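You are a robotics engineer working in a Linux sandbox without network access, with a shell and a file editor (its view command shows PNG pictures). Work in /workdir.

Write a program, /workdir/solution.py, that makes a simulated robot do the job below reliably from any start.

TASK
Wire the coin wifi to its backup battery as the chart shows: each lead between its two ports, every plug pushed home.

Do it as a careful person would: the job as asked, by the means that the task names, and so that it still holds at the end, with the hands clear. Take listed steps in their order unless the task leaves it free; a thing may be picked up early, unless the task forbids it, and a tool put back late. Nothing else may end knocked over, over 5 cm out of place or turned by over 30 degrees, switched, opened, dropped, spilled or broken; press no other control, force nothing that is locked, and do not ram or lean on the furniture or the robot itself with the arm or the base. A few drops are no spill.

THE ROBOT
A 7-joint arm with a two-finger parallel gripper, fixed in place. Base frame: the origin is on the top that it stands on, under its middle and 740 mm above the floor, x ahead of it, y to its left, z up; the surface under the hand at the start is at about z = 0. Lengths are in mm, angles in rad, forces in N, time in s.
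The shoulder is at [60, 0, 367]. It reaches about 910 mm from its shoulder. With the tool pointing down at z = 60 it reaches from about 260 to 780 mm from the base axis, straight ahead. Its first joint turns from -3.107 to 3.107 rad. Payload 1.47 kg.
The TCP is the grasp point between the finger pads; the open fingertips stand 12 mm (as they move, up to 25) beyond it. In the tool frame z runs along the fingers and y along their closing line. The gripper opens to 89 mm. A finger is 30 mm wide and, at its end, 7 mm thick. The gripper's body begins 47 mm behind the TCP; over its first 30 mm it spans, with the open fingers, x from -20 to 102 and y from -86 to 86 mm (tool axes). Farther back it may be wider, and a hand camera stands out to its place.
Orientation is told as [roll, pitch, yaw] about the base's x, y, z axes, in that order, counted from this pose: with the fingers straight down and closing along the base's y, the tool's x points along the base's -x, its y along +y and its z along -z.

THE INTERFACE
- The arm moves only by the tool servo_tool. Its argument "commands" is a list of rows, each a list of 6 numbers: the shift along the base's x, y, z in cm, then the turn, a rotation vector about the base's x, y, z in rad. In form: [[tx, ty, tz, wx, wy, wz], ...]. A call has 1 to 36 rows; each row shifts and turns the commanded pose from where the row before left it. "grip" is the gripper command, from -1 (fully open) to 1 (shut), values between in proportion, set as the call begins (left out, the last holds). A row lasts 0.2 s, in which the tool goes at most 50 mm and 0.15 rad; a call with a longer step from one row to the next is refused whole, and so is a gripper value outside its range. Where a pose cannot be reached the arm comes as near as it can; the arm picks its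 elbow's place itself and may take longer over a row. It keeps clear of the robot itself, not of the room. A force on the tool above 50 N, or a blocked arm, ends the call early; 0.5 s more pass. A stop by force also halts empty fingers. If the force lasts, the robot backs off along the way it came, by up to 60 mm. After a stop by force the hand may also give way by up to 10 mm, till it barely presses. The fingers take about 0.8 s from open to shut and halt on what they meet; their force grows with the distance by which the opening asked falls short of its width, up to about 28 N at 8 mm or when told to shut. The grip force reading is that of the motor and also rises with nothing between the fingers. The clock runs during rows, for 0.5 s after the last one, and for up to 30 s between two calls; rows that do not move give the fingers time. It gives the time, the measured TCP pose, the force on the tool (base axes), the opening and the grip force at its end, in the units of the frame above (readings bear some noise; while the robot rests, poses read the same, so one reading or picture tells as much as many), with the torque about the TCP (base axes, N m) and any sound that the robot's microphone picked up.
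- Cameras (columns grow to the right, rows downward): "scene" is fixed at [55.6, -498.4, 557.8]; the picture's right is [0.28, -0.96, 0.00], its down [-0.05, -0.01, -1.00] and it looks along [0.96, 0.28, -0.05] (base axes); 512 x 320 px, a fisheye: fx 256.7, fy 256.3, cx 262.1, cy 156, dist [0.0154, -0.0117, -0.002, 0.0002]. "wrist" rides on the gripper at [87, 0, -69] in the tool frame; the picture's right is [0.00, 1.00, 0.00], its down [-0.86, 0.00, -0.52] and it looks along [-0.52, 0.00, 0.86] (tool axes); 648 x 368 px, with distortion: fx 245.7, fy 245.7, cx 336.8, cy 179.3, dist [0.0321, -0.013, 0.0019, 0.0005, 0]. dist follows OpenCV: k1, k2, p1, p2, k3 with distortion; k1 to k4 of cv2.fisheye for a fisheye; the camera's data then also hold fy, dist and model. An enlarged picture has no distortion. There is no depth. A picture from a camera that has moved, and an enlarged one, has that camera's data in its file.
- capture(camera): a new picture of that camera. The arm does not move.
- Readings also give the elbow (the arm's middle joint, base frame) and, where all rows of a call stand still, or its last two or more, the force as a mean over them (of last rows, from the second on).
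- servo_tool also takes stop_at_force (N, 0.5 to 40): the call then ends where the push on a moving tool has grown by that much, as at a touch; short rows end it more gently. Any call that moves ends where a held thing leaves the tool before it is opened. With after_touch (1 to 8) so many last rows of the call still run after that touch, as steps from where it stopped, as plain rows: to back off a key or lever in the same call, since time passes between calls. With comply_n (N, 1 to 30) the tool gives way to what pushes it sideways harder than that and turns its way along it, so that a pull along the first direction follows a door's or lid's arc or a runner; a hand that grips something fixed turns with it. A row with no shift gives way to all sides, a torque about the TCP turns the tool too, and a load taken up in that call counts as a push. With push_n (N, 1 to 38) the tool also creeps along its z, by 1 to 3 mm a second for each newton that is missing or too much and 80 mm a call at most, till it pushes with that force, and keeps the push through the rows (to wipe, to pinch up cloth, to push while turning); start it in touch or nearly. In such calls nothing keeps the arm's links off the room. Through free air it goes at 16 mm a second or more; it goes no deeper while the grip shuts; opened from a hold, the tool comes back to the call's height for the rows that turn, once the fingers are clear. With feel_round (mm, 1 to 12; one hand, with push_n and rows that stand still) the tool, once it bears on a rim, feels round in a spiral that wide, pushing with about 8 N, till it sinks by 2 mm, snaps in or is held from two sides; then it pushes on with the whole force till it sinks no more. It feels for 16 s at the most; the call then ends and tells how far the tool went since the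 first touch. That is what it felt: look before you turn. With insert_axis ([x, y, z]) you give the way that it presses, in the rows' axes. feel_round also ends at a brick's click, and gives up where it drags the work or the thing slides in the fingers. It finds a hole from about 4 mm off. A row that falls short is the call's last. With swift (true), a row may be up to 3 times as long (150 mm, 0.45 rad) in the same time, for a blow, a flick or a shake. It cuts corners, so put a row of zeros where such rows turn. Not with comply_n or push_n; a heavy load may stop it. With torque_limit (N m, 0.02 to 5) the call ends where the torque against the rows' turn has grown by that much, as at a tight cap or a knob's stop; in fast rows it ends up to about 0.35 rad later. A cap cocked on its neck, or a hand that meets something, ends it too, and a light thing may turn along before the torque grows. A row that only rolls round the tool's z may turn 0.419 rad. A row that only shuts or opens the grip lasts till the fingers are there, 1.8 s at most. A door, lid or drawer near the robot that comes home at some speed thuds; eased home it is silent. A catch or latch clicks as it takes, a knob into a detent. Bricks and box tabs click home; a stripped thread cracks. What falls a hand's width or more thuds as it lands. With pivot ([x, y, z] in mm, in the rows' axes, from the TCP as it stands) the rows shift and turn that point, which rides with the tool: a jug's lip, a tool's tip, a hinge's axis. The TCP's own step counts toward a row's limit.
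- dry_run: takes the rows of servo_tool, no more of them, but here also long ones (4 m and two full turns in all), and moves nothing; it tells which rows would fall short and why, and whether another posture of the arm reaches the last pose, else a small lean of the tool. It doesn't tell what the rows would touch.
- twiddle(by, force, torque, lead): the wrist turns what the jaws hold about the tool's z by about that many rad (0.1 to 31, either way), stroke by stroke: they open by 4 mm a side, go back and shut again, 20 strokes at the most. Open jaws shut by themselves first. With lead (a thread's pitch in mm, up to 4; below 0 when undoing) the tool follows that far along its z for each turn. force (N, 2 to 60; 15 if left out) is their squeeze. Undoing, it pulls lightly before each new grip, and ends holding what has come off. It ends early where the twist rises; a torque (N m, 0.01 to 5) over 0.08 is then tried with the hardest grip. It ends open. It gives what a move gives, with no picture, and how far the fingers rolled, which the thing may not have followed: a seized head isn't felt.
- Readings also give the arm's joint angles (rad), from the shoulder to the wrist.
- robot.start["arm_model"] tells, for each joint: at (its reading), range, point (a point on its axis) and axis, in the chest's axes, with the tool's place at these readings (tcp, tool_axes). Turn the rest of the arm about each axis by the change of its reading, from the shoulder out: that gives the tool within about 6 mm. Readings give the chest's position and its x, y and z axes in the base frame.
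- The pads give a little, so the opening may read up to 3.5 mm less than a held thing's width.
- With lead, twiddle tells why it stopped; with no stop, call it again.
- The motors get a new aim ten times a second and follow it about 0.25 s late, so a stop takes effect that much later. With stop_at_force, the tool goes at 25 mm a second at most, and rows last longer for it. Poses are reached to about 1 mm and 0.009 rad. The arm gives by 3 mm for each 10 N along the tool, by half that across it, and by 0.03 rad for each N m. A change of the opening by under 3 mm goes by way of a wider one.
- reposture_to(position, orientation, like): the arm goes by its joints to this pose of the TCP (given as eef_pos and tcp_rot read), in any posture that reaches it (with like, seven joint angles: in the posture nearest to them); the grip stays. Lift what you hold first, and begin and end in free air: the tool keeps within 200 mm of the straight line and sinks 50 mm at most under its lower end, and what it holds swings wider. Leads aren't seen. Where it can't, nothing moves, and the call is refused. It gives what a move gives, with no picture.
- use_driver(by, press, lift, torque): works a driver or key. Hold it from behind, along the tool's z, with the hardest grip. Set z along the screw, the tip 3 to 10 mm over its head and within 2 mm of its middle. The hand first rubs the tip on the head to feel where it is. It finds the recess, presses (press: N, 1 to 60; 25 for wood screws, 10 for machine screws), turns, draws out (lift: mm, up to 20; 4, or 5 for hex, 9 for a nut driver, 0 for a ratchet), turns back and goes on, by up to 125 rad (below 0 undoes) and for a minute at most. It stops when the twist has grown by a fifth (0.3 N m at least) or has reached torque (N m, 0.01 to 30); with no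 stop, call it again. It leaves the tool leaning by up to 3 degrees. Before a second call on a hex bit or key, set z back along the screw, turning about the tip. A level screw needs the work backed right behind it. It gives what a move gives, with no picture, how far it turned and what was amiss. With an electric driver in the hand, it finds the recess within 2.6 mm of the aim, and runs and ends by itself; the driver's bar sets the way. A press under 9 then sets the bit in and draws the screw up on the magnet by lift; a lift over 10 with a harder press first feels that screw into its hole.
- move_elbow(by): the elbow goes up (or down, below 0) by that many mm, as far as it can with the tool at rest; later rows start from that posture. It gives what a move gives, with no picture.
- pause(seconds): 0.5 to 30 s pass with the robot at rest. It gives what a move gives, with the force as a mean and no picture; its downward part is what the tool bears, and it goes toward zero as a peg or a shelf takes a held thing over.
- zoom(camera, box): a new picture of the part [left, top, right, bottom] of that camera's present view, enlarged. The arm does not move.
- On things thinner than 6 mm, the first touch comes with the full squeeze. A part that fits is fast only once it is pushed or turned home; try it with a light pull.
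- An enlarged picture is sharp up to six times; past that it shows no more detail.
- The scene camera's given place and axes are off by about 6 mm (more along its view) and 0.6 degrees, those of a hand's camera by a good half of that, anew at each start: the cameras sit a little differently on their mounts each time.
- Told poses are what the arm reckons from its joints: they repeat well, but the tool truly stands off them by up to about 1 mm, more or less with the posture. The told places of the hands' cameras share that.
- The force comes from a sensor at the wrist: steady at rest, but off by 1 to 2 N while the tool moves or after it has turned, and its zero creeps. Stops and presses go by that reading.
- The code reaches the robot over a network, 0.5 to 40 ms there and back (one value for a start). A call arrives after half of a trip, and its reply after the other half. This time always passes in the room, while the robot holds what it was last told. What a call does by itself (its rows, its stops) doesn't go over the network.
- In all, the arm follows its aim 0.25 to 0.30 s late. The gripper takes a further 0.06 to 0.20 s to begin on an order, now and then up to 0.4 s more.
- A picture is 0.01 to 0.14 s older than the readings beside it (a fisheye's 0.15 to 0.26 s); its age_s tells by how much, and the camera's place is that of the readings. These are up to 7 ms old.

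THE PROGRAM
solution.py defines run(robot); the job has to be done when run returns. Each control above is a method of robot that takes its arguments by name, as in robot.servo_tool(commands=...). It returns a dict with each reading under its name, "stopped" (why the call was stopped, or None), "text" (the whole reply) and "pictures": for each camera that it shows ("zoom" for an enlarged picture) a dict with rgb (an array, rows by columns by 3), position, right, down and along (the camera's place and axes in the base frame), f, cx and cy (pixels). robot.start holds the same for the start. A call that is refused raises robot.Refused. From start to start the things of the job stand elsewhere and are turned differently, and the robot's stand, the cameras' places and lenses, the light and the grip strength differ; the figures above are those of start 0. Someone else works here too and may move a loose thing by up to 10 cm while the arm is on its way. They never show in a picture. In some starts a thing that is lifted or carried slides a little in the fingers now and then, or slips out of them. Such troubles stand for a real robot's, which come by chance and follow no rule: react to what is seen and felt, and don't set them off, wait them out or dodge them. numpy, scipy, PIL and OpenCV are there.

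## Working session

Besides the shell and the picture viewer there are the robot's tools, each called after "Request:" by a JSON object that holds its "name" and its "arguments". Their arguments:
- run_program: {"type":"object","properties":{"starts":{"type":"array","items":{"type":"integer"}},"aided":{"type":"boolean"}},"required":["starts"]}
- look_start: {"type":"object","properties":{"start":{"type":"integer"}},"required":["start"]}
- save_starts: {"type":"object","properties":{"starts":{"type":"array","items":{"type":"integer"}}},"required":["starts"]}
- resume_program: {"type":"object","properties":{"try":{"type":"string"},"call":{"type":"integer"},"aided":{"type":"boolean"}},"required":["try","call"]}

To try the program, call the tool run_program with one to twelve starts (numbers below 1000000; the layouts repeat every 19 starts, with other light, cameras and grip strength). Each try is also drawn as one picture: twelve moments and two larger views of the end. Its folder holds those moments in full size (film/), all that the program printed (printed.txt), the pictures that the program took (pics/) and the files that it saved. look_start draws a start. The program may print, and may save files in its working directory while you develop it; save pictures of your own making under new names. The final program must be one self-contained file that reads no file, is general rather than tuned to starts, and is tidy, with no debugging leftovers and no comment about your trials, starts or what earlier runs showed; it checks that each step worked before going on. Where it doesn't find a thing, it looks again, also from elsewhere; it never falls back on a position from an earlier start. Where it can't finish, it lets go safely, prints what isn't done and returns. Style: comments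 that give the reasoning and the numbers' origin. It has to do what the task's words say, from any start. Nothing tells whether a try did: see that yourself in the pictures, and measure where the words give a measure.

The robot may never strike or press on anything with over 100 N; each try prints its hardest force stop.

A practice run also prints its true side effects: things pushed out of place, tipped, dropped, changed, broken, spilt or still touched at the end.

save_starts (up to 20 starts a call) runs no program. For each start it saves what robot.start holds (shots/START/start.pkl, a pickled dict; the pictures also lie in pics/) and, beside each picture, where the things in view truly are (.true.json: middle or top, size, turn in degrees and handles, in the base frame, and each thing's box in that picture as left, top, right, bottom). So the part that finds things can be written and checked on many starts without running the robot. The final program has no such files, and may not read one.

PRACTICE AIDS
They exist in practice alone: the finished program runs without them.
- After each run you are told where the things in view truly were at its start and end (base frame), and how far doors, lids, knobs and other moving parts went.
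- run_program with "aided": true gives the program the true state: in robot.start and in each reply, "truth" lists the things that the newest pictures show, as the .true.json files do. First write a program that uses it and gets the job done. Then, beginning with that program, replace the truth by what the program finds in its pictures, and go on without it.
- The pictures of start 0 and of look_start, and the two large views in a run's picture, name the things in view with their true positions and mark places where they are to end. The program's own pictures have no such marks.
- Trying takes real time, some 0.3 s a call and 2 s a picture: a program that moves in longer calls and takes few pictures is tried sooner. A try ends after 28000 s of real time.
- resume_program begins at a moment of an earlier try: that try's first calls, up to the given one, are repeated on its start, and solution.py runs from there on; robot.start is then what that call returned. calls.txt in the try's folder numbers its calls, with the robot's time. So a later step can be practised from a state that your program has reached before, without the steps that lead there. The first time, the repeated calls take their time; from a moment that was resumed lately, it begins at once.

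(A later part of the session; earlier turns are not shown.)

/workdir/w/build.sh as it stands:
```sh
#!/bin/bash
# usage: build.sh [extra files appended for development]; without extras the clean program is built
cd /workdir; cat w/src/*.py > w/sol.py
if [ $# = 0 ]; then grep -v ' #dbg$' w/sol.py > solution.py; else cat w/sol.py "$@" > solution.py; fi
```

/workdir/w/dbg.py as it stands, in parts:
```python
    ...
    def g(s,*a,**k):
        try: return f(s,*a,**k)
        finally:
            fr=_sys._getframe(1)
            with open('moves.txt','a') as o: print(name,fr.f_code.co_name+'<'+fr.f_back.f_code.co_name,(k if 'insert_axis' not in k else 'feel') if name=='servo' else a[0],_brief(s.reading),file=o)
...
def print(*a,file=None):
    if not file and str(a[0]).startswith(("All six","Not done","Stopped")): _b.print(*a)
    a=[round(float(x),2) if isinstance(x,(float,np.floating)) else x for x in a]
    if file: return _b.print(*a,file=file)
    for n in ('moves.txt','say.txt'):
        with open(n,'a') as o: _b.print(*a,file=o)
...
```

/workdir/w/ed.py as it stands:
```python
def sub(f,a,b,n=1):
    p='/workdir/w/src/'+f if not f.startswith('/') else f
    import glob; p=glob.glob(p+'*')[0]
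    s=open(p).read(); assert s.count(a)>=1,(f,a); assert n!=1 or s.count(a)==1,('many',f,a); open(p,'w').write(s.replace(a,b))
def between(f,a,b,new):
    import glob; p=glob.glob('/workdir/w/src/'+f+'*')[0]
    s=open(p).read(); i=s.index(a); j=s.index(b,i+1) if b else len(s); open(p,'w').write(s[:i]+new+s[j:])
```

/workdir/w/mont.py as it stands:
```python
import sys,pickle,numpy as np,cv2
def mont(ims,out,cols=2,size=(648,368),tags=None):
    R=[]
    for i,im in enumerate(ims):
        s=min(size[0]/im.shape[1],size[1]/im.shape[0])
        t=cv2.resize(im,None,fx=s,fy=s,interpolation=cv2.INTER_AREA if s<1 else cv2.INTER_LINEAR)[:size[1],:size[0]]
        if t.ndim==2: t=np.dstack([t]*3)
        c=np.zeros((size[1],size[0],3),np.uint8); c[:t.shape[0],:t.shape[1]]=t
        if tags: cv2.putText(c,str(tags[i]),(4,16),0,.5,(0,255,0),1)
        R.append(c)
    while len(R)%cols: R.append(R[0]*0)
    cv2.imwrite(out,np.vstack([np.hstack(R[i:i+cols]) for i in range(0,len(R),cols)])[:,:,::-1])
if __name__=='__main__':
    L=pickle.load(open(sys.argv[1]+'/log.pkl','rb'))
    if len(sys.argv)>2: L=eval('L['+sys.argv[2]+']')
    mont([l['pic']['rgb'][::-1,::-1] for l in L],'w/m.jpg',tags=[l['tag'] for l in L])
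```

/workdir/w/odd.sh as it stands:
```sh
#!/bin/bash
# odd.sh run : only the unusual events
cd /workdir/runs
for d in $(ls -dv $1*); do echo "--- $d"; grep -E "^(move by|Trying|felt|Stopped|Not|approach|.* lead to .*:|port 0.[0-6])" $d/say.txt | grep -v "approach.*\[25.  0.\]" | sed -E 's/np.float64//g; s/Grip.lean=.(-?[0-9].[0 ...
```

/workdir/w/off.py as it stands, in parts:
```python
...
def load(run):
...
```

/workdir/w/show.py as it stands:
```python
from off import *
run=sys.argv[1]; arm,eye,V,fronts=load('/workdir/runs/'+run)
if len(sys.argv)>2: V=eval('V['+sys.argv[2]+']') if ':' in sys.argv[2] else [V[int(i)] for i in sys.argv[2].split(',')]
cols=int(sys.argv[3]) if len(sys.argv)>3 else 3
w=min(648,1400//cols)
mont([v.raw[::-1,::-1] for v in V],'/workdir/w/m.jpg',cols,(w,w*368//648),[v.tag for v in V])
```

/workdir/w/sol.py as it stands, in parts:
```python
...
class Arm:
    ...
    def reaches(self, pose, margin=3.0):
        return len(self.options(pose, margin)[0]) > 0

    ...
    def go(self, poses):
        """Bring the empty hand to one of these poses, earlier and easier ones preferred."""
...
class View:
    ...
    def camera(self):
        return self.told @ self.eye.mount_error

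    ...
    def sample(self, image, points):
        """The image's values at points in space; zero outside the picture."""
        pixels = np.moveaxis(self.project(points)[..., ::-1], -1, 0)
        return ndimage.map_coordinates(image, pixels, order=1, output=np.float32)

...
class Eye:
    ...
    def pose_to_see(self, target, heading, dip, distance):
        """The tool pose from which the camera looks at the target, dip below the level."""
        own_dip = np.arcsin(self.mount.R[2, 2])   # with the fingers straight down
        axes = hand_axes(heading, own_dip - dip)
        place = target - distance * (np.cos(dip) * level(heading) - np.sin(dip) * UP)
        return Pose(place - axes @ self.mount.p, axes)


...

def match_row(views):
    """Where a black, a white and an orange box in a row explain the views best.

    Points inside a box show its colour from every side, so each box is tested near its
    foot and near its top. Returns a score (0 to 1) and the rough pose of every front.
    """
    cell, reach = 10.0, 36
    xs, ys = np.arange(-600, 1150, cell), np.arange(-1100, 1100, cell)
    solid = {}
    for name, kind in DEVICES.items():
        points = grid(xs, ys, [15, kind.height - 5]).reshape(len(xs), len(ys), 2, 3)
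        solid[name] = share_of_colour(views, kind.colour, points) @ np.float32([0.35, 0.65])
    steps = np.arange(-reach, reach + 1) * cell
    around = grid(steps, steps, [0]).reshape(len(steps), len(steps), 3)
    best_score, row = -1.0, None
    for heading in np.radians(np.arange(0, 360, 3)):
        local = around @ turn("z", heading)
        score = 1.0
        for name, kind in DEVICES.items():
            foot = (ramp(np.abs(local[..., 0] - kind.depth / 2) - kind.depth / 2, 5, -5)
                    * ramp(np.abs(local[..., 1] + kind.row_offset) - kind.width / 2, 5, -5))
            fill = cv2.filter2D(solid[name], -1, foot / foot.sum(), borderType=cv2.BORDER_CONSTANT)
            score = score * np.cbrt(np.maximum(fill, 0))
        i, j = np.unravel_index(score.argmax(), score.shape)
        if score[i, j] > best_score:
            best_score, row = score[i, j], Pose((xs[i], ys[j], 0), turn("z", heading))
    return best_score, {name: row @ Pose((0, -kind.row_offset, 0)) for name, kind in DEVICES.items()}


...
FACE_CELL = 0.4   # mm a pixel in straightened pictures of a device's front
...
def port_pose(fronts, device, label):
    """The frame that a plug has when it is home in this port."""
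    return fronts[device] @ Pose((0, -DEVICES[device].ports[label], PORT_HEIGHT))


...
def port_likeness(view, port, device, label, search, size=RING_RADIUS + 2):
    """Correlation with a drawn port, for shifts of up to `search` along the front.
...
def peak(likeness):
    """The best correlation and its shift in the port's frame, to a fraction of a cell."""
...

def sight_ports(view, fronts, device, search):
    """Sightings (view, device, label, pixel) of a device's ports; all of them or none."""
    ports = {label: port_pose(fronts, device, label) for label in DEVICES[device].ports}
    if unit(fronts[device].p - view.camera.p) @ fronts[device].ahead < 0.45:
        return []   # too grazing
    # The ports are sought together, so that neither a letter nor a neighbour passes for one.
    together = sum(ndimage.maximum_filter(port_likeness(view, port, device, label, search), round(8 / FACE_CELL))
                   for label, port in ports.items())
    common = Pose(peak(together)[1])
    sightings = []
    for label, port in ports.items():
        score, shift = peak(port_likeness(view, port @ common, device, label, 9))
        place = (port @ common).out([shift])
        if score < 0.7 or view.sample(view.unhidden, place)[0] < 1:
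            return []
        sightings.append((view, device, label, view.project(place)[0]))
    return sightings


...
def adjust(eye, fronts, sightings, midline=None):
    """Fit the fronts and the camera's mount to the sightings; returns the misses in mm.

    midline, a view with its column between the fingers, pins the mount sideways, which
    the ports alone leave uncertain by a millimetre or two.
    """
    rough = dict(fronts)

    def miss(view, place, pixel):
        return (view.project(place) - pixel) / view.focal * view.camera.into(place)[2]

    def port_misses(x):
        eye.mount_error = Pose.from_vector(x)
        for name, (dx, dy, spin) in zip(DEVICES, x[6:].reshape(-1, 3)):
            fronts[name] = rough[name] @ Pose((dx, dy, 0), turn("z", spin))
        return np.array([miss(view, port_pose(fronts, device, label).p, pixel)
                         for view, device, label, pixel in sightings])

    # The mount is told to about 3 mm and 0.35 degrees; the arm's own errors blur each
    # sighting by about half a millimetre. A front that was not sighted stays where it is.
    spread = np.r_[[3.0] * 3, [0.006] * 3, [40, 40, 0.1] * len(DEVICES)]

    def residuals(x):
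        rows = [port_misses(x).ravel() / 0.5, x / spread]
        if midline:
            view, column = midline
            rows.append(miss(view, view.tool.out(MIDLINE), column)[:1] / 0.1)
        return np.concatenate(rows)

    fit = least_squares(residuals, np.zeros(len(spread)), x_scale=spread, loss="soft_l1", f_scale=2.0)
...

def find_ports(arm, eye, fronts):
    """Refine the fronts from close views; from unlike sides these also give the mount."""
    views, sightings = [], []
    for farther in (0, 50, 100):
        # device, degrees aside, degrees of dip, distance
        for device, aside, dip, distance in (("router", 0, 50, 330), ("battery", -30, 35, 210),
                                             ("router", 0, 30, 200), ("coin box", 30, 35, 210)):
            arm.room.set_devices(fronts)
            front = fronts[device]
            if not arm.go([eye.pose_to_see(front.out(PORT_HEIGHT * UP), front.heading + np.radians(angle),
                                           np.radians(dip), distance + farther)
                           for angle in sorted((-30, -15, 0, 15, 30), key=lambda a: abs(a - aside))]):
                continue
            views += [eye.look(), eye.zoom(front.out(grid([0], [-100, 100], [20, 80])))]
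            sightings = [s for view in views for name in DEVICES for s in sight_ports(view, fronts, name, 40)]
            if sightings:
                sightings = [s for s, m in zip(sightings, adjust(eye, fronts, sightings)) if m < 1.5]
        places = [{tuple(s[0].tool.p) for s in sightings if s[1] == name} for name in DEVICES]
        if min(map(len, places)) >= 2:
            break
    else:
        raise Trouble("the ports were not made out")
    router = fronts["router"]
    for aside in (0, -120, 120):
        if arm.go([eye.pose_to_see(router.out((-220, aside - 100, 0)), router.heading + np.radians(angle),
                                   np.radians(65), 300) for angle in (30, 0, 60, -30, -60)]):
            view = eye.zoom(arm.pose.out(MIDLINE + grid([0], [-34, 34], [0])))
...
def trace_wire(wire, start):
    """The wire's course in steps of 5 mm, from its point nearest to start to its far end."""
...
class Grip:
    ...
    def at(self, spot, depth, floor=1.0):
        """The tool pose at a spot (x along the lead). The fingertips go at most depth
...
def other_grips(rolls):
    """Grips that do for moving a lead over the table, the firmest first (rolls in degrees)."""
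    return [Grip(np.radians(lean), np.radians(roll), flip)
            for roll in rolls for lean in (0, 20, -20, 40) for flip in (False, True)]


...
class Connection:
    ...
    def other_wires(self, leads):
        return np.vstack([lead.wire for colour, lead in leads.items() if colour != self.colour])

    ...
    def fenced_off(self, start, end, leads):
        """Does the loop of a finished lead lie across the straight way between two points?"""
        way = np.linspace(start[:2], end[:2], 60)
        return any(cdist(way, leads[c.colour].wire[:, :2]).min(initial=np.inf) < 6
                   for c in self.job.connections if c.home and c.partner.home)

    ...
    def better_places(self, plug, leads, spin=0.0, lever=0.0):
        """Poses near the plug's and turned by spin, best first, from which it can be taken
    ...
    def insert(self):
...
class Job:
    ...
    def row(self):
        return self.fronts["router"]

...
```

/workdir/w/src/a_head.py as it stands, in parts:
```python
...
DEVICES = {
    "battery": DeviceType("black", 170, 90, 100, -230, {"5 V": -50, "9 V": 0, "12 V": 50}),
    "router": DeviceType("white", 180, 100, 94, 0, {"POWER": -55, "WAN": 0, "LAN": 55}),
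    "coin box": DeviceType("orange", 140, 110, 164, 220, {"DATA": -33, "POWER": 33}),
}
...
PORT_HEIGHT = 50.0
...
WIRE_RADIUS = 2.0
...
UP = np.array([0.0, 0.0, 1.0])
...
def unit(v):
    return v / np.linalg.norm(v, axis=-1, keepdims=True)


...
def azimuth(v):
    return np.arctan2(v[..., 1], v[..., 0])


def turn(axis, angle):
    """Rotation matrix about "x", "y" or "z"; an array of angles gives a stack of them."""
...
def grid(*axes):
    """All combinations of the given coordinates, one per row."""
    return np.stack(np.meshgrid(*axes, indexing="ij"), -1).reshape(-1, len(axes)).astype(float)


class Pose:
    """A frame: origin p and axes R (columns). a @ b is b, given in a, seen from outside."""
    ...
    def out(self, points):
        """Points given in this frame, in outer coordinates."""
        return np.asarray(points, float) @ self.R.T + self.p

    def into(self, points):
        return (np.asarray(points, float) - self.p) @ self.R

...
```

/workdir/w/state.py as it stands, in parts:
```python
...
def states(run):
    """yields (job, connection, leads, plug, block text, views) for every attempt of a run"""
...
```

View /workdir/w/m2.jpg

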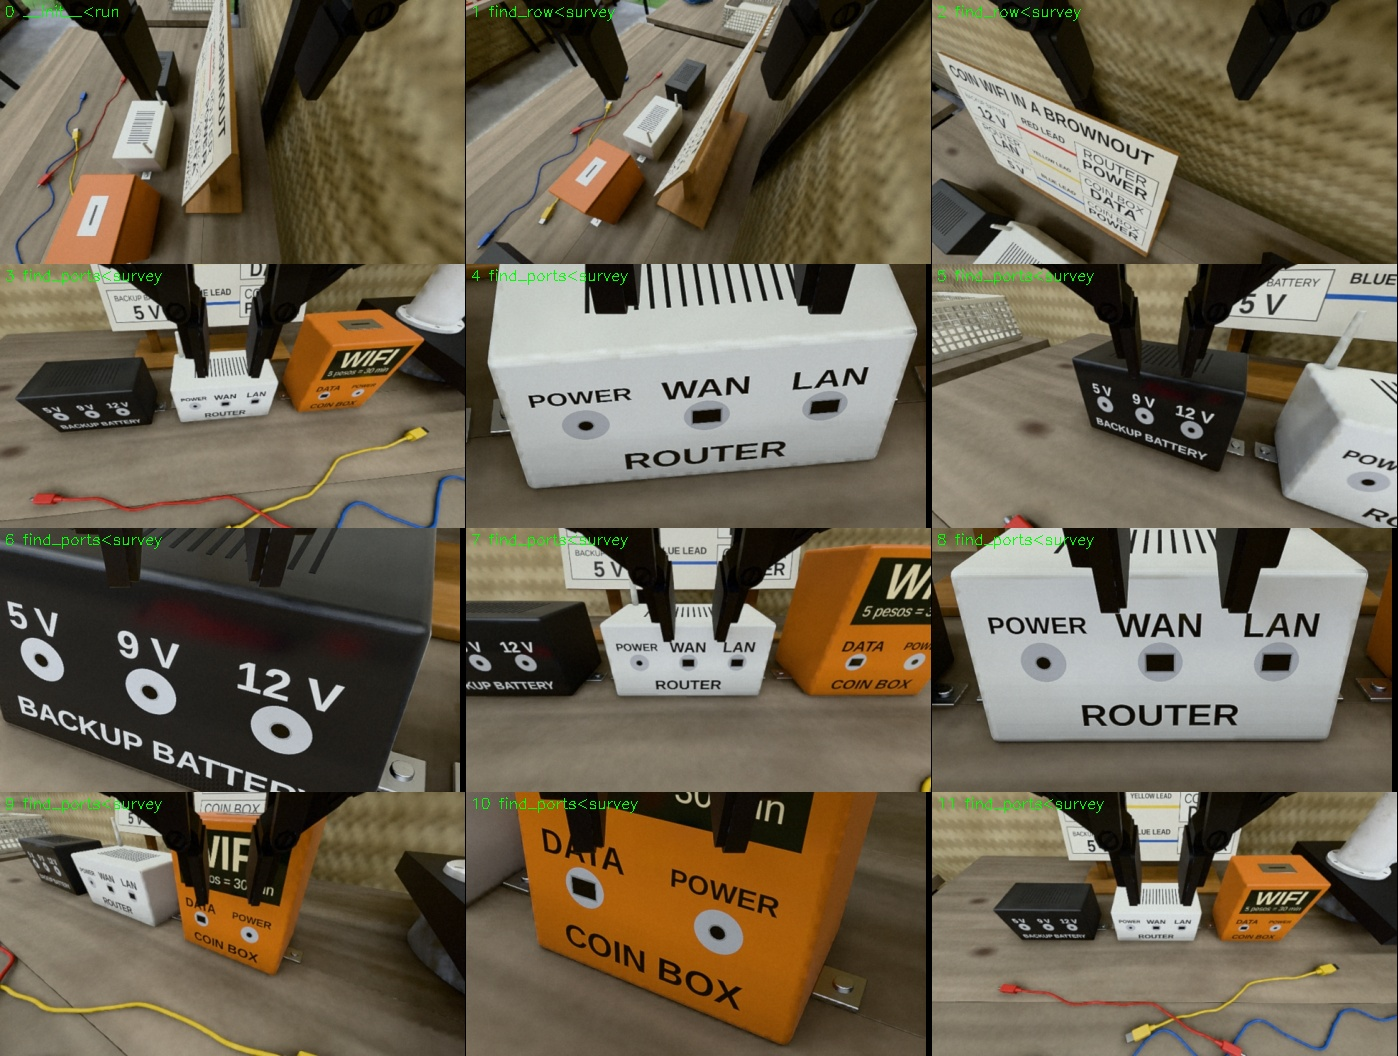

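View /workdir/w/m.jpg

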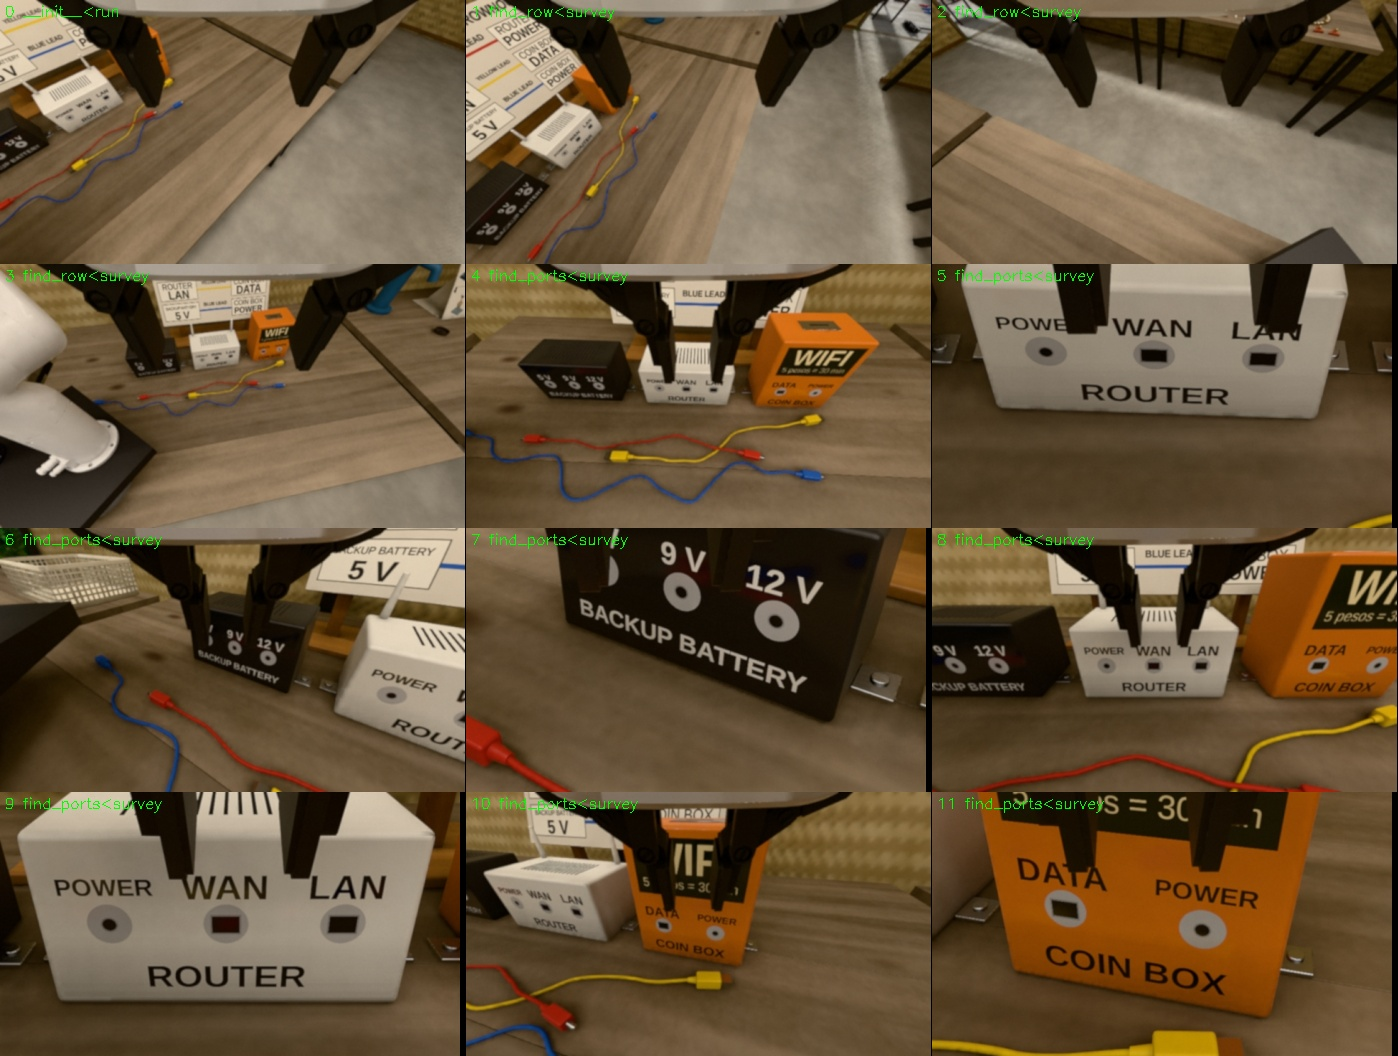

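```bash
cd /workdir/w; cat > t20.py <<'E'
from off import *
def detail(view,fronts,device,search=40):
    ports = {label: port_pose(fronts, device, label) for label in DEVICES[device].ports}
    if unit(fronts[device].p - view.camera.p) @ fronts[device].ahead < 0.45: return 'graze'
    together = sum(ndimage.maximum_filter(port_likeness(view, port, device, label, search), round(8 / FACE_CELL)) for label, port in ports.items())
    common = Pose(peak(together)[1]); o=[]
    for label, port in ports.items():
        score, shift = peak(port_likeness(view, port @ common, device, label, 9))
        place = (port @ common).out([shift]); o.append(f"{score:.2f}{'' if view.sample(view.unhidden, place)[0]>=1 else 'h'}")
    return ' '.join(o)+f' {common.p[1:].round()}'
for run in sys.argv[1:]:
    arm,eye,V,fr=load('/workdir/runs/'+run); print(run,eye.mount_error.p,{n:(f.p.round(1),round(np.degrees(f.heading),1)) for n,f in fr.items()})
    for v in V:
        if 'find_ports' in v.tag: print(v.tag[:2],' | '.join(detail(v,fr,d) for d in DEVICES))
E
python3 t20.py 023_start3117 023_start3088 | cut -c1-250
```

```text
023_start3117 [ 2.75 -1.32  0.93] {'battery': (array([778.7, 126. ,   0. ]), np.float64(-96.0)), 'router': (array([548.9, 159.5,   0. ]), np.float64(-90.0)), 'coin box': (array([328.7, 159.5,   0. ]), np.float64(-89.9))}
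3  0.36 0.50 0.70 [ 26. -38.] | 0.91 0.95 0.95 [-4. -4.] | 0.84 0.89 [-3. -4.]
4  0.00h 0.00h 0.00h [-40. -40.] | 0.91 0.97 0.97 [-3. -3.] | 0.00h 0.00h [-40. -40.]
5  0.55 0.45 0.39 [ 28. -10.] | 0.67 0.00h 0.00h [-3. -5.] | graze
6  0.48 0.41 0.35 [ 29. -10.] | 0.00h 0.00h 0.00h [-40. -40.] | graze
7  0.00h 0.46 0.39 [23. 37.] | 0.90 0.96 0.96 [-3. -3.] | 0.94 0.96 [-3. -3.]
8  0.00h 0.00h 0.00h [-40. -28.] | 0.91 0.97 0.97 [-3. -3.] | 0.00h 0.00h [-40. -40.]
9  graze | graze | 0.92 0.96 [-3. -3.]
10 graze | graze | 0.98 0.99 [-3. -3.]
11 0.70 0.76 0.39 [-23. -36.] | 0.90 0.95 0.95 [-4. -3.] | 0.83 0.89 [-4. -3.]
12 0.00h 0.00h 0.00h [-40. -40.] | 0.91 0.97 0.97 [-3. -3.] | 0.00h 0.00h [-40. -40.]
13 0.43 0.53 0.65 [  9. -30.] | 0.91 0.60 0.00h [-1. -4.] | graze
14 0.54h 0.43 0.37h [12. 33.] | 0.00h 0.00h 0.00h [-40. -40.] | graze
15 0.46 0.54 0.31 [-18.   9.] | 0.91 0.96 0.96 [-3. -3.] | 0.93 0.95 [-3. -3.]
16 0.00h 0.00h 0.00h [-40. -40.] | 0.91 0.97 0.97 [-3. -3.] | 0.00h 0.00h [-40. -40.]
17 graze | 0.89 0.95 0.95 [-3. -4.] | 0.92 0.95 [-4. -3.]
18 graze | 0.00h 0.00h 0.32h [-38. -40.] | 0.98 0.99 [-3. -3.]
19 0.75 0.80 0.19 [-26. -36.] | 0.89 0.95 0.95 [-3. -4.] | 0.81 0.87 [-3. -3.]
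20 0.00h 0.00h 0.00h [-40. -40.] | 0.91 0.97 0.97 [-3. -3.] | 0.00h 0.00h [-40. -40.]
21 0.66 0.74 0.55 [-36. -29.] | 0.91 0.96 0.44 [-3. -3.] | graze
22 0.54 0.63 0.46 [-37. -28.] | 0.00h 0.00h 0.00h [-40. -40.] | graze
23 0.43 0.47 0.74 [ 21. -15.] | 0.91 0.96 0.96 [-3. -4.] | 0.91 0.94 [-3. -4.]
24 0.00h 0.00h 0.00h [-40. -40.] | 0.91 0.97 0.97 [-3. -3.] | 0.00h 0.00h [-40. -40.]
25 graze | 0.87 0.94 0.94 [-3. -3.] | 0.88 0.94 [-3. -3.]
26 graze | 0.00h 0.00h 0.32h [-40. -40.] | 0.97 0.98 [-3. -3.]
023_start3088 [ 1.19  1.68 -9.65] {'battery': (array([339.1,  83.9,   0. ]), np.float64(48.0)), 'router': (array([524.5, -43. ,   0. ]), np.float64(45.0)), 'coin box': (array([ 680.3, -198.7,    0. ]), np.float64(45.1))}
4  0.35 0.58 0.47 [-26. -29.] | 0.90 0.95 0.95 [-3. -4.] | 0.79 0.87 [-3. -4.]
5  0.00h 0.00h 0.00h [-40. -40.] | 0.93 0.97 0.97 [-3. -3.] | 0.00h 0.00h [-40. -40.]
6  0.50h 0.38 0.70 [30. 23.] | 0.92 0.32h 0.00h [-3. -3.] | graze
7  0.44h 0.34 0.64 [33. 29.] | 0.28h 0.00h 0.00h [ 37. -40.] | graze
8  0.00h 0.48 0.39 [-16. -33.] | 0.93 0.96 0.96 [-3. -3.] | 0.91 0.94 [-3. -3.]
9  0.00h 0.00h 0.00h [-40. -40.] | 0.93 0.97 0.98 [-3. -3.] | 0.00h 0.00h [-40. -40.]
10 graze | 0.90 0.95 0.95 [-3. -4.] | 0.90 0.94 [-3. -3.]
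11 graze | 0.00h 0.00h 0.33h [-40. -39.] | 0.97 0.98 [-3. -3.]
12 0.48 0.59 0.41 [-29. -31.] | 0.88 0.95 0.95 [-3. -4.] | 0.75 0.84 [-3. -3.]
13 0.00h 0.00h 0.00h [-40. -40.] | 0.92 0.97 0.97 [-3. -3.] | 0.00h 0.00h [-40. -40.]
14 0.57h 0.53 0.77 [31. 25.] | 0.93 0.96 0.27h [4. 0.] | 0.00h 0.00h [-40. -40.]
15 0.53 0.53 0.54 [ 28. -31.] | 0.00h 0.00h 0.00h [-40. -40.] | 0.00h 0.00h [-40. -40.]
16 0.00h 0.72 0.74 [13. 20.] | 0.93 0.96 0.96 [-3. -3.] | 0.89 0.92 [-3. -3.]
17 0.00h 0.00h 0.00h [-40. -40.] | 0.94 0.98 0.98 [-3. -3.] | 0.00h 0.00h [-40. -40.]
18 graze | 0.89 0.95 0.95 [-3. -3.] | 0.87 0.92 [-3. -3.]
19 graze | 0.00h 0.00h 0.32h [-40. -40.] | 0.97 0.98 [-3. -3.]
20 0.59 0.33 0.58 [ 33. -22.] | 0.87 0.95 0.95 [-4. -4.] | 0.71 0.82 [-3. -3.]
21 0.00h 0.00h 0.00h [-40. -40.] | 0.93 0.97 0.97 [-3. -3.] | 0.00h 0.00h [-40. -40.]
22 0.51h 0.72 0.80 [30. 27.] | 0.93 0.96 0.96 [-3. -3.] | 0.00h 0.00h [-40. -40.]
23 0.41h 0.65 0.75 [31. 27.] | 0.00h 0.00h 0.00h [-40. -40.] | 0.00h 0.00h [-40. -40.]
24 0.53 0.79 0.81 [20. 21.] | 0.93 0.95 0.95 [-3. -3.] | 0.87 0.91 [-3. -3.]
25 0.00h 0.00h 0.00h [-40. -40.] | 0.93 0.98 0.97 [-3. -3.] | 0.00h 0.00h [-40. -40.]
26 graze | 0.89 0.95 0.95 [-3. -3.] | 0.84 0.91 [-3. -3.]
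27 graze | 0.00h 0.00h 0.31h [-40. -40.] | 0.97 0.98 [-3. -3.]
```

```bash
cd /workdir/w; cat > t21.py <<'E'
import sys; A=sys.argv[1:]; sys.argv=sys.argv[:1]
from t20 import *
for run in A:
    arm,eye,V,fr=load('/workdir/runs/'+run); eye.mount_error=Pose()
    sc,fr=match_row([v for v in V if 'find_row' in v.tag or '__init__' in v.tag])
    show=lambda: ' '.join(f'{f.p[:2].round()}{np.degrees(f.heading):.1f}' for f in fr.values())
    print(run,sc,show()); W=[v for v in V if 'find_ports' in v.tag]
    for k in range(2,9,2):
        for v in W[:k]: print('  ',v.tag[:2],' | '.join(detail(v,fr,d) for d in ['battery']))
        S=[s for v in W[:k] for n in DEVICES for s in sight_ports(v,fr,n,40)]
        m=adjust(eye,fr,S); print(show(),m.round(1))
E
python3 t21.py 023_start3117 023_start3088 | cut -c1-250
```

```text
023_start3117 0.60332376 [779. 126.]-96.0 [550. 150.]-96.0 [331. 173.]-96.0
   3  0.46 0.54 0.38 [-24. -18.]
   4  0.00h 0.00h 0.00h [-40. -40.]
[779. 126.]-96.0 [545. 161.]-90.1 [325. 162.]-90.1 [0.4 0.3 0.4 0.1 0.1 0.3 0.3 0.3]
   3  0.46 0.54 0.38 [-24. -18.]
   4  0.00h 0.00h 0.00h [-40. -40.]
   5  0.54 0.44 0.38 [24. -9.]
   6  0.51h 0.49 0.30h [ 5. 35.]
[779. 126.]-96.0 [545. 161.]-90.1 [325. 161.]-90.0 [0.3 0.3 0.3 0.  0.  0.4 0.3 0.3]
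   3  0.46 0.54 0.38 [-24. -19.]
   4  0.00h 0.00h 0.00h [-40. -40.]
   5  0.54 0.44 0.38 [24. -9.]
   6  0.51h 0.49 0.30h [ 5. 35.]
   7  0.00h 0.51 0.49 [33.  0.]
   8  0.00h 0.00h 0.00h [-40. -40.]
[779. 126.]-96.0 [547. 161.]-89.9 [327. 161.]-89.9 [0.3 0.3 0.4 0.2 0.2 0.4 0.3 0.3 0.1 0.1 0.2 0.1 0.1 0.1 0.1 0.2]
   3  0.47 0.54 0.38 [-21. -19.]
   4  0.00h 0.00h 0.00h [-40. -40.]
   5  0.55 0.46 0.39 [ 27. -10.]
   6  0.48 0.41 0.35 [ 27. -10.]
   7  0.00h 0.46 0.39 [22. 37.]
   8  0.00h 0.00h 0.00h [-40. -40.]
   9  graze
   10 graze
[779. 126.]-96.0 [548. 161.]-89.9 [328. 160.]-89.9 [0.3 0.3 0.4 0.2 0.1 0.4 0.3 0.3 0.1 0.1 0.1 0.1 0.1 0.1 0.1 0.2 0.2 0.2 0.2 0.2]
023_start3088 0.7267438 [339.  84.]48.0 [510. -70.]48.0 [ 673. -217.]48.0
   4  0.22 0.72 0.75 [ 6. 37.]
   5  0.00h 0.00h 0.00h [-40. -40.]
[339.  84.]48.0 [529. -44.]45.4 [ 685. -198.]45.3 [0.6 0.2 0.4 0.1 0.1 0.3 0.4 0.1]
   4  0.52 0.35 0.58 [ 17. -21.]
   5  0.00h 0.00h 0.00h [-40. -40.]
   6  0.50h 0.36 0.63 [27. 25.]
   7  0.51h 0.26 0.58 [-0. 27.]
[339.  84.]48.0 [530. -43.]45.2 [ 686. -198.]45.1 [0.6 0.4 0.2 0.2 0.2 0.3 0.3 0.5]
   4  0.52 0.36 0.58 [ 17. -19.]
   5  0.00h 0.00h 0.00h [-40. -40.]
   6  0.50h 0.36 0.63 [27. 26.]
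   7  0.51h 0.26 0.57 [-0. 27.]
   8  0.00h 0.48 0.37 [-29. -33.]
   9  0.00h 0.00h 0.00h [-40. -40.]
[339.  84.]48.0 [528. -42.]45.0 [ 684. -198.]45.0 [0.5 0.4 0.3 0.1 0.  0.3 0.3 0.4 0.2 0.1 0.1 0.1 0.2 0.1 0.2 0.2]
   4  0.53 0.36 0.58 [ 20. -19.]
   5  0.00h 0.00h 0.00h [-40. -40.]
   6  0.50h 0.37 0.65 [28. 25.]
   7  0.50h 0.27 0.59 [ 1. 27.]
   8  0.00h 0.00h 0.00h [29. 34.]
   9  0.00h 0.00h 0.00h [-40. -40.]
   10 graze
   11 graze
[339.  84.]48.0 [527. -42.]44.9 [ 682. -197.]45.1 [0.4 0.4 0.3 0.2 0.1 0.3 0.3 0.4 0.2 0.2 0.1 0.1 0.1 0.2 0.1 0.2 0.  0.1 0.1 0.2 0.1 0.2 0.4]
```

```bash
cd /workdir/w; python3 - <<'E'
from ed import *
sub('e_dev','''def match_row(views):''','''def fronts_in_row(row):
    """The rough front of every device, given the router's."""
    return {name: row @ Pose((0, -kind.row_offset, 0)) for name, kind in DEVICES.items()}


def match_row(views):''')
sub('e_dev','''    return best_score, {name: row @ Pose((0, -kind.row_offset, 0)) for name, kind in DEVICES.items()}''','''    return best_score, fronts_in_row(row)''')
sub('f_port','''def sight_ports(view, fronts, device, search):''','''def sight_ports(view, fronts, device):''')
sub('f_port','''port_likeness(view, port, device, label, search), round(8''','''port_likeness(view, port, device, label, 40), round(8''')
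sub('f_port','''    rough = dict(fronts)
''','''    rough = fronts["router"]
''')
sub('f_port','''        for name, (dx, dy, spin) in zip(DEVICES, x[6:].reshape(-1, 3)):
            fronts[name] = rough[name] @ Pose((dx, dy, 0), turn("z", spin))
''','''        common, *own = (Pose((dx, dy, 0), turn("z", spin)) for dx, dy, spin in x[6:].reshape(-1, 3))
        for (name, front), change in zip(fronts_in_row(rough @ common).items(), own):
            fronts[name] = front @ change
''')
sub('f_port','''    # sighting by about half a millimetre. A front that was not sighted stays where it is.
    spread = np.r_[[3.0] * 3, [0.006] * 3, [40, 40, 0.1] * len(DEVICES)]
''','''    # sighting by about half a millimetre. A front that was not sighted follows the row.
    spread = np.r_[[3.0] * 3, [0.006] * 3, [100, 100, 0.3], [10, 10, 0.02] * len(DEVICES)]
''')
sub('f_port','''def find_ports(arm, eye, fronts):''','''def register(eye, fronts, views):
    """Sight the ports in these views and adjust to them; returns the sightings that agree."""
    def sight_all(guess):
        return [sighting for view in views for name in DEVICES for sighting in sight_ports(view, guess, name)]

    # The rough row can be farther off in depth than a search along the fronts makes up for.
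    guesses = [fronts] + [fronts_in_row(fronts["router"] @ Pose((depth, 0, 0))) for depth in (-30, 30, -60, 60)]
    sightings = max(map(sight_all, guesses), key=len)
    if sightings:
        adjust(eye, fronts, sightings)
        sightings = sight_all(fronts)
    if not sightings:
        return []
    return [sighting for sighting, miss in zip(sightings, adjust(eye, fronts, sightings)) if miss < 1.5]


def find_ports(arm, eye, fronts):''')
sub('f_port','''            if not arm.go([eye.pose_to_see(front.out(PORT_HEIGHT * UP), front.heading + np.radians(angle),
                                           np.radians(dip), distance + farther)
''','''            target = front.out((PORT_HEIGHT + 15) * UP)   # aimed high, the fingers do not hide the ports
            if not arm.go([eye.pose_to_see(target, front.heading + np.radians(angle), np.radians(dip), distance + farther)
''')
sub('f_port','''            sightings = [s for view in views for name in DEVICES for s in sight_ports(view, fronts, name, 40)]
            if sightings:
                sightings = [s for s, m in zip(sightings, adjust(eye, fronts, sightings)) if m < 1.5]
        places = [{tuple(s[0].tool.p) for s in sightings if s[1] == name} for name in DEVICES]
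''','''            sightings = register(eye, fronts, views)
        places = [{tuple(view.tool.p) for view, seen, _, _ in sightings if seen == name} for name in DEVICES]
''')
E
./build.sh w/dbg.py; cat > t22.py <<'E'
from off import *
rng=np.random.default_rng(1)
for run in sorted(glob.glob('/workdir/runs/023_*')):
    arm,eye,V,old=load(run); olderr=eye.mount_error; W=[v for v in V if 'find_ports' in v.tag][:8]; out=[]
    for trial in range(3):
        eye.mount_error=Pose(); d=rng.uniform(-1,1,3)*[70,30,0.14]
        fr=fronts_in_row(old['router']@Pose((d[0],d[1],0),turn('z',d[2]))); t=time.time()
        S=register(eye,fr,W[:2]); out.append(f"{(d*[1,1,57]).round()}:{len(S)} {np.linalg.norm(fr['router'].p-old['router'].p):.0f}")
    S=register(eye,fr,W)
    print(run[-4:],*out,'|',len(S),[fr['router'].into(f.p)[:2].round(1).tolist() for n,f in fr.items() if n!='router'],round(time.time()-t))
E
python3 t22.py; grep -n -E "VIEW|^==|^hemmed" ../runs/023_start3049/moves.txt | sed -n '/== blue/,$p' | head -8;  ./odd.sh 013_start1909
```

```text
3008 [ 2. 27. -6.]:11 2 [ 63. -11.  -1.]:11 2 [46. -5.  1.]:11 2 | 32 [[0.2, 229.9], [0.1, -220.0]] 7
3030 [-66.  15.   1.]:11 5 [-24.  17.  -3.]:11 5 [ -7. -22.  -2.]:11 5 | 29 [[-0.1, 230.1], [0.2, -219.9]] 6
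3047 [-42. -14.   4.]:11 2 [-31.  -1.   8.]:0 31 [65. 13.  1.]:11 2 | 29 [[-0.2, 229.9], [0.2, -220.1]] 7
3048 [-31. -20.   8.]:0 37 [  2. -23.   2.]:11 2 [39.  7.  7.]:11 3 | 32 [[-0.0, 229.5], [0.2, -220.0]] 4
3049 [-64.   2.  -1.]:11 5 [-61.   8.   6.]:11 5 [ 13. -14.   5.]:11 5 | 29 [[0.1, 230.3], [0.2, -220.1]] 5
3055 [1. 1. 4.]:11 5 [-49.  19.   3.]:11 5 [ 40. -19.   5.]:11 5 | 32 [[0.0, 229.6], [0.1, -220.2]] 6
3088 [-43. -25.   6.]:11 5 [51. 23. -0.]:11 5 [-32. -30.   2.]:11 5 | 26 [[-0.1, 229.4], [0.0, -219.7]] 5
3094 [31. 20. -3.]:11 3 [-40.   8.   5.]:11 3 [ 65. -21.  -0.]:11 3 | 29 [[-0.1, 229.7], [0.1, -220.2]] 5
3098 [55. -5.  1.]:11 2 [-67.  10.   7.]:0 67 [46. 23.  3.]:11 2 | 29 [[-0.3, 230.2], [0.2, -220.6]] 7
3117 [-36.  16.  -5.]:11 4 [ 46. -26.   5.]:11 4 [-47.  -7.  -3.]:11 4 | 29 [[-0.1, 229.7], [0.0, -220.2]] 6
3134 [ 27. -19.  -2.]:11 4 [-69. -14.  -1.]:11 4 [-55.   8.  -2.]:11 4 | 30 [[-0.2, 230.3], [0.3, -220.1]] 6
3155 [32.  9. -1.]:11 4 [51.  8.  5.]:11 4 [-22.   3.  -5.]:11 4 | 29 [[-0.3, 229.7], [0.1, -220.4]] 6
267:== blue lead to battery 5 V 2
270:VIEW 42 zoom_on<look_at_plug
272:hemmed True chain False [-25.63 217.41   6.86] 84.18
276:VIEW 43 look_over_table<work_on
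279:VIEW 44 look_over_table<work_on
280:== blue lead to battery 5 V 2
284:VIEW 45 zoom_on<look_at_plug
286:hemmed True chain False [-32.85 217.43   6.43] 96.84
--- 013_start1909
approach red battery 12 V [19 0.] 11
approach blue battery 5 V [14 0.] 15
move by wire 4 0.0,0.0,F [-95 72 8.8] [-155 12 7.5 ]
move by wire 67 0.0,0.0,T [-28 216 6.7] [-110 238 6.5 ]
move by wire 10 0.34,0.0,F [-27 216 6.8] [-109 238 6.5 ]
move by wire 40 0.0,0.0,F [-86 230 7.2] [-201 198 6.5 ]
```

```bash
cd /workdir/w; python3 - <<'E'
from ed import *
between('f_port','''    # The rough row can be farther off in depth''','''    if not sightings:
        return []
    return [sighting for''','''    sightings = sight_all(fronts)
    if len({device for _, device, _, _ in sightings}) < len(DEVICES):
        # The rough row can be farther off, in depth and turn, than a search along the fronts covers.
        sightings = max((sight_all(fronts_in_row(fronts["router"] @ Pose((depth, 0, 0), turn("z", spin))))
                         for depth, spin in grid([0, -30, 30, -60, 60], [0, -0.1, 0.1])), key=len)
''')
E
./build.sh w/dbg.py; sed -i 's/\[70,30,0.14\]/[80,38,0.2]/' t22.py; python3 t22.py; python3 show.py 023_start3049 43,44,42,45 2
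```

```text
3008 [ 2. 34. -8.]:11 3 [ 72. -14.  -2.]:11 3 [52. -7.  1.]:11 2 | 32 [[0.2, 229.9], [0.1, -220.1]] 4
3030 [-76.  19.   1.]:11 5 [-27.  22.  -4.]:11 5 [ -7. -28.  -2.]:11 6 | 29 [[-0.1, 230.2], [0.2, -219.9]] 1
3047 [-47. -18.   6.]:11 2 [-35.  -1.  11.]:9 2 [74. 17.  1.]:11 2 | 29 [[-0.2, 229.9], [0.2, -220.1]] 4
3048 [-36. -26.  11.]:9 3 [  3. -29.   3.]:11 3 [44.  9. 10.]:9 2 | 32 [[-0.1, 229.5], [0.2, -220.0]] 5
3049 [-74.   2.  -1.]:11 5 [-70.  11.   8.]:11 5 [ 15. -18.   8.]:11 5 | 29 [[0.0, 230.3], [0.3, -220.2]] 3
3055 [2. 1. 6.]:11 5 [-56.  24.   4.]:11 5 [ 46. -23.   7.]:11 5 | 32 [[-0.0, 229.6], [0.2, -220.2]] 4
3088 [-49. -32.   8.]:11 5 [58. 29. -1.]:11 5 [-36. -37.   3.]:11 5 | 26 [[-0.1, 229.3], [0.0, -219.7]] 3
3094 [35. 26. -5.]:11 3 [-46.  11.   7.]:11 4 [ 74. -27.  -0.]:9 3 | 29 [[-0.1, 229.7], [0.1, -220.2]] 5
3098 [63. -6.  2.]:11 2 [-76.  13.  10.]:8 2 [52. 29.  4.]:11 2 | 29 [[-0.3, 230.2], [0.1, -220.6]] 4
3117 [-41.  20.  -7.]:11 4 [ 53. -33.   7.]:9 4 [-54.  -9.  -4.]:11 4 | 29 [[-0.1, 229.7], [0.0, -220.2]] 2
3134 [ 31. -24.  -2.]:11 4 [-79. -18.  -2.]:11 4 [-63.  10.  -3.]:11 4 | 30 [[-0.2, 230.3], [0.3, -220.1]] 3
3155 [36. 12. -2.]:11 3 [59. 10.  7.]:11 3 [-25.   3.  -7.]:11 4 | 29 [[-0.2, 229.7], [0.1, -220.3]] 4
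```

View /workdir/w/m.jpg

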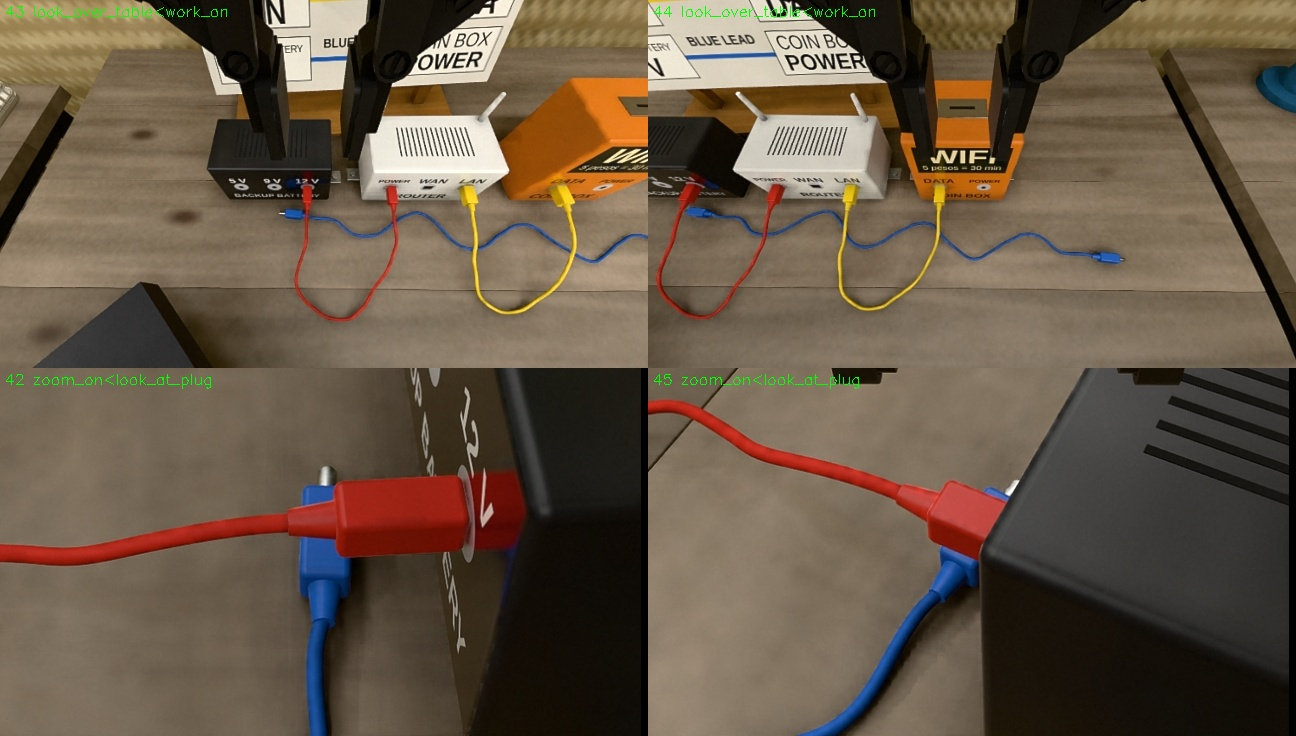

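```bash
cd /workdir/w; cat > t23.py <<'E'
from state import *
for run in sys.argv[1:]:
  for j,c,leads,plug,b,vs in states(run):
    if 'neither' in b:
        L=leads(); R=j.row; print(run,c,R.into(plug.p))
        course=trace_wire(L[c.colour].wire,plug.out((-38,0,0))); print(len(course))
        P=list(islice(c.better_places(plug,L,lever=80),3)); print([R.into(p.p).round() for p in P])
        for k in range(4,min(70,len(course)-20),3):
            spot = Pose(course[k] * [1, 1, 0] + WIRE_RADIUS * UP, turn("z", azimuth(course[k - 2] - course[k + 2])))
            o=[]
            for p in P:
                s=(p.p-plug.p)*[1,1,0]; l,st=np.linalg.norm([spot.p - plug.p, spot.p + s - plug.p], axis=1); o.append(f'{l:.0f}>{st:.0f}{"F" if c.fenced_off(spot.p,spot.p+s,L) else ""}')
            print(k,R.into(course[k])[:2].round(),round(cdist([spot.p],c.other_wires(L)).min()),''.join(str(int(j.arm.reaches(g.at(spot,2,0)))) for g in other_grips((0,))),*o)
        mont([v.raw[::-1,::-1] for v in vs],'m.jpg',2,(648,368),[v.tag for v in vs])
        break
E
python3 t23.py 023_start3049 023_start3047; cat t2.py | head -30; python3 - <<'E'
import sys; sys.path.insert(0,'/workdir/w')
import json,glob
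print(open(glob.glob('/workdir/shots/9/pics/*scene*.true.json')[0]).read()[:600])
E
```

```text
023_start3049 blue lead to battery 5 V [-25.63 217.41   6.86]
145
[array([-108.,  240.,    6.]), array([-110.,  302.,    6.]), array([-142.,  249.,    6.])]
4 [-34. 162.] 19 00000000 57>97 57>98F 57>127F
7 [-35. 147.] 33 00000000 72>104 72>96F 72>132F
10 [-40. 132.] 39 00000000 86>115 86>99F 86>141
13 [-49. 121.] 29 00000000 100>129 100>109F 100>154
16 [-58. 109.] 19 00000000 113>144 113>120F 113>167F
19 [-62.  95.] 6 00011000 128>156F 128>127F 128>178F
22 [-62.  80.] 6 00011001 143>166F 143>132F 143>186F
25 [-58.  65.] 19 00011001 156>173F 156>135F 156>191F
28 [-50.  52.] 9 00000000 167>179F 167>136F 167>194F
31 [-42.  40.] 4 00000000 179>184F 179>138F 179>198F
34 [-33.  28.] 11 00000000 190>190F 190>140F 190>201F
37 [-27.  14.] 24 00000000 203>200 203>147F 203>208
40 [-25.  -1.] 30 00000000 218>212 218>158F 218>220
43 [-31. -14.] 16 00000000 232>227 232>172F 232>234
46 [-42. -24.] 7 00000000 242>241F 242>187F 242>249F
49 [-55. -32.] 5 00000000 251>253F 251>200F 251>262F
52 [-67. -41.] 5 00000010 262>267F 262>214F 262>276F
55 [-76. -53.] 13 00000010 275>281F 275>229F 275>291F
58 [-81. -67.] 5 00100110 290>296F 290>244F 290>306F
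61 [-80. -82.] 7 00000100 304>309F 304>255F 304>317F
64 [-74. -95.] 18 00000000 317>319F 317>264F 317>326F
67 [ -66. -108.] 27 01000000 328>327 328>271F 328>333F
023_start3047 blue lead to coin box POWER [ -49.35 -285.61    6.88]
140
[array([-196., -200.,    6.]), array([-153., -226.,    6.]), array([-134., -138.,    6.])]
4 [ -38. -231.] 4 00000000 56>195F 56>148F 56>215F
7 [ -36. -216.] 11 00000000 71>205F 71>159F 71>229F
10 [ -32. -202.] 16 00000000 86>213F 86>168F 86>241F
13 [ -22. -190.] 6 00000000 99>217F 99>173F 99>249F
16 [ -12. -179.] 5 00000000 113>221F 113>180F 113>259F
19 [  -8. -165.] 18 00000000 128>232F 128>192 128>272F
22 [  -9. -150.] 31 00000000 142>246F 142>206 142>287F
25 [ -16. -137.] 44 00000000 153>261F 153>221 153>301F
28 [ -24. -124.] 36 00000000 164>276F 164>236 164>315F
31 [ -33. -111.] 26 00000000 175>290F 175>250F 175>329F
34 [ -42. -100.] 16 00000000 186>305F 186>264F 186>342F
37 [-51. -88.] 8 00000000 198>320F 198>279F 198>356F
40 [-57. -74.] 4 00000000 211>334F 211>293F 211>370F
43 [-54. -60.] 15 00000000 226>346F 226>306F 226>384F
46 [-51. -45.] 10 00000000 240>358F 240>318F 240>397F
49 [-47. -31.] 4 00000000 255>370F 255>331F 255>411F
52 [-43. -16.] 15 00000000 269>381F 269>344F 269>424F
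55 [-39.  -2.] 28 00000000 284>393F 284>356F 284>437F
58 [-41.  12.] 22 00000000 298>408F 298>371F 298>452F
61 [-50.  25.] 8 00000000 310>422F 310>385F 310>465F
64 [-62.  34.] 4 00000000 319>435F 319>397F 319>476F
67 [-74.  41.] 10 00100110 328>447F 328>408F 328>487F
from off import *
rows=pickle.load(open('rows.pkl','rb'))
rows[16]=(np.array([450,160,0.]),turn('z',-np.pi/2))
def job_for(s,row):
    j=Job(Fake(pickle.load(open(f'/workdir/shots/{s%19}/start.pkl','rb'))))
    j.fronts={n:row@Pose((0,-k.row_offset,0)) for n,k in DEVICES.items()}
    return j
if __name__=='__main__':
  for s in (0,1,6,7,8,14,16):
    j=job_for(s,Pose(*rows[s])); print('--',s); t=time.time()
    for c in j.connections:
        j.arm.room.set_devices(j.fronts,[o.port for o in j.connections if o is not c]); c.choose_approach()
    print(time.time()-t)
{"time_s": 0.0, "things": [{"name": "red lead", "centre": [352.0, -21.0, 3.0], "corners": [[216.0, 97.0, 6.0], [216.0, 97.0, 6.0], [488.0, -139.0, 6.0], [488.0, -139.0, 6.0]], "top_z": 6.0, "box": [72, 187, 145, 290]}, {"name": "red plug", "centre": [199.0, 111.0, 7.0], "size": [13.0, 13.0, 48.0], "yaw": 49.0, "tilt": 90, "foot_top_z": [0.0, 13.0], "box": [75, 274, 87, 289]}, {"name": "red plug", "centre": [504.0, -153.0, 7.0], "size": [13.0, 13.0, 48.0], "yaw": 49.0, "tilt": 90, "foot_top_z": [0.0, 13.0], "box": [134, 179, 143, 192]}, {"name": "yellow lead", "centre": [498.0, -111.0, 3.0], "c
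```

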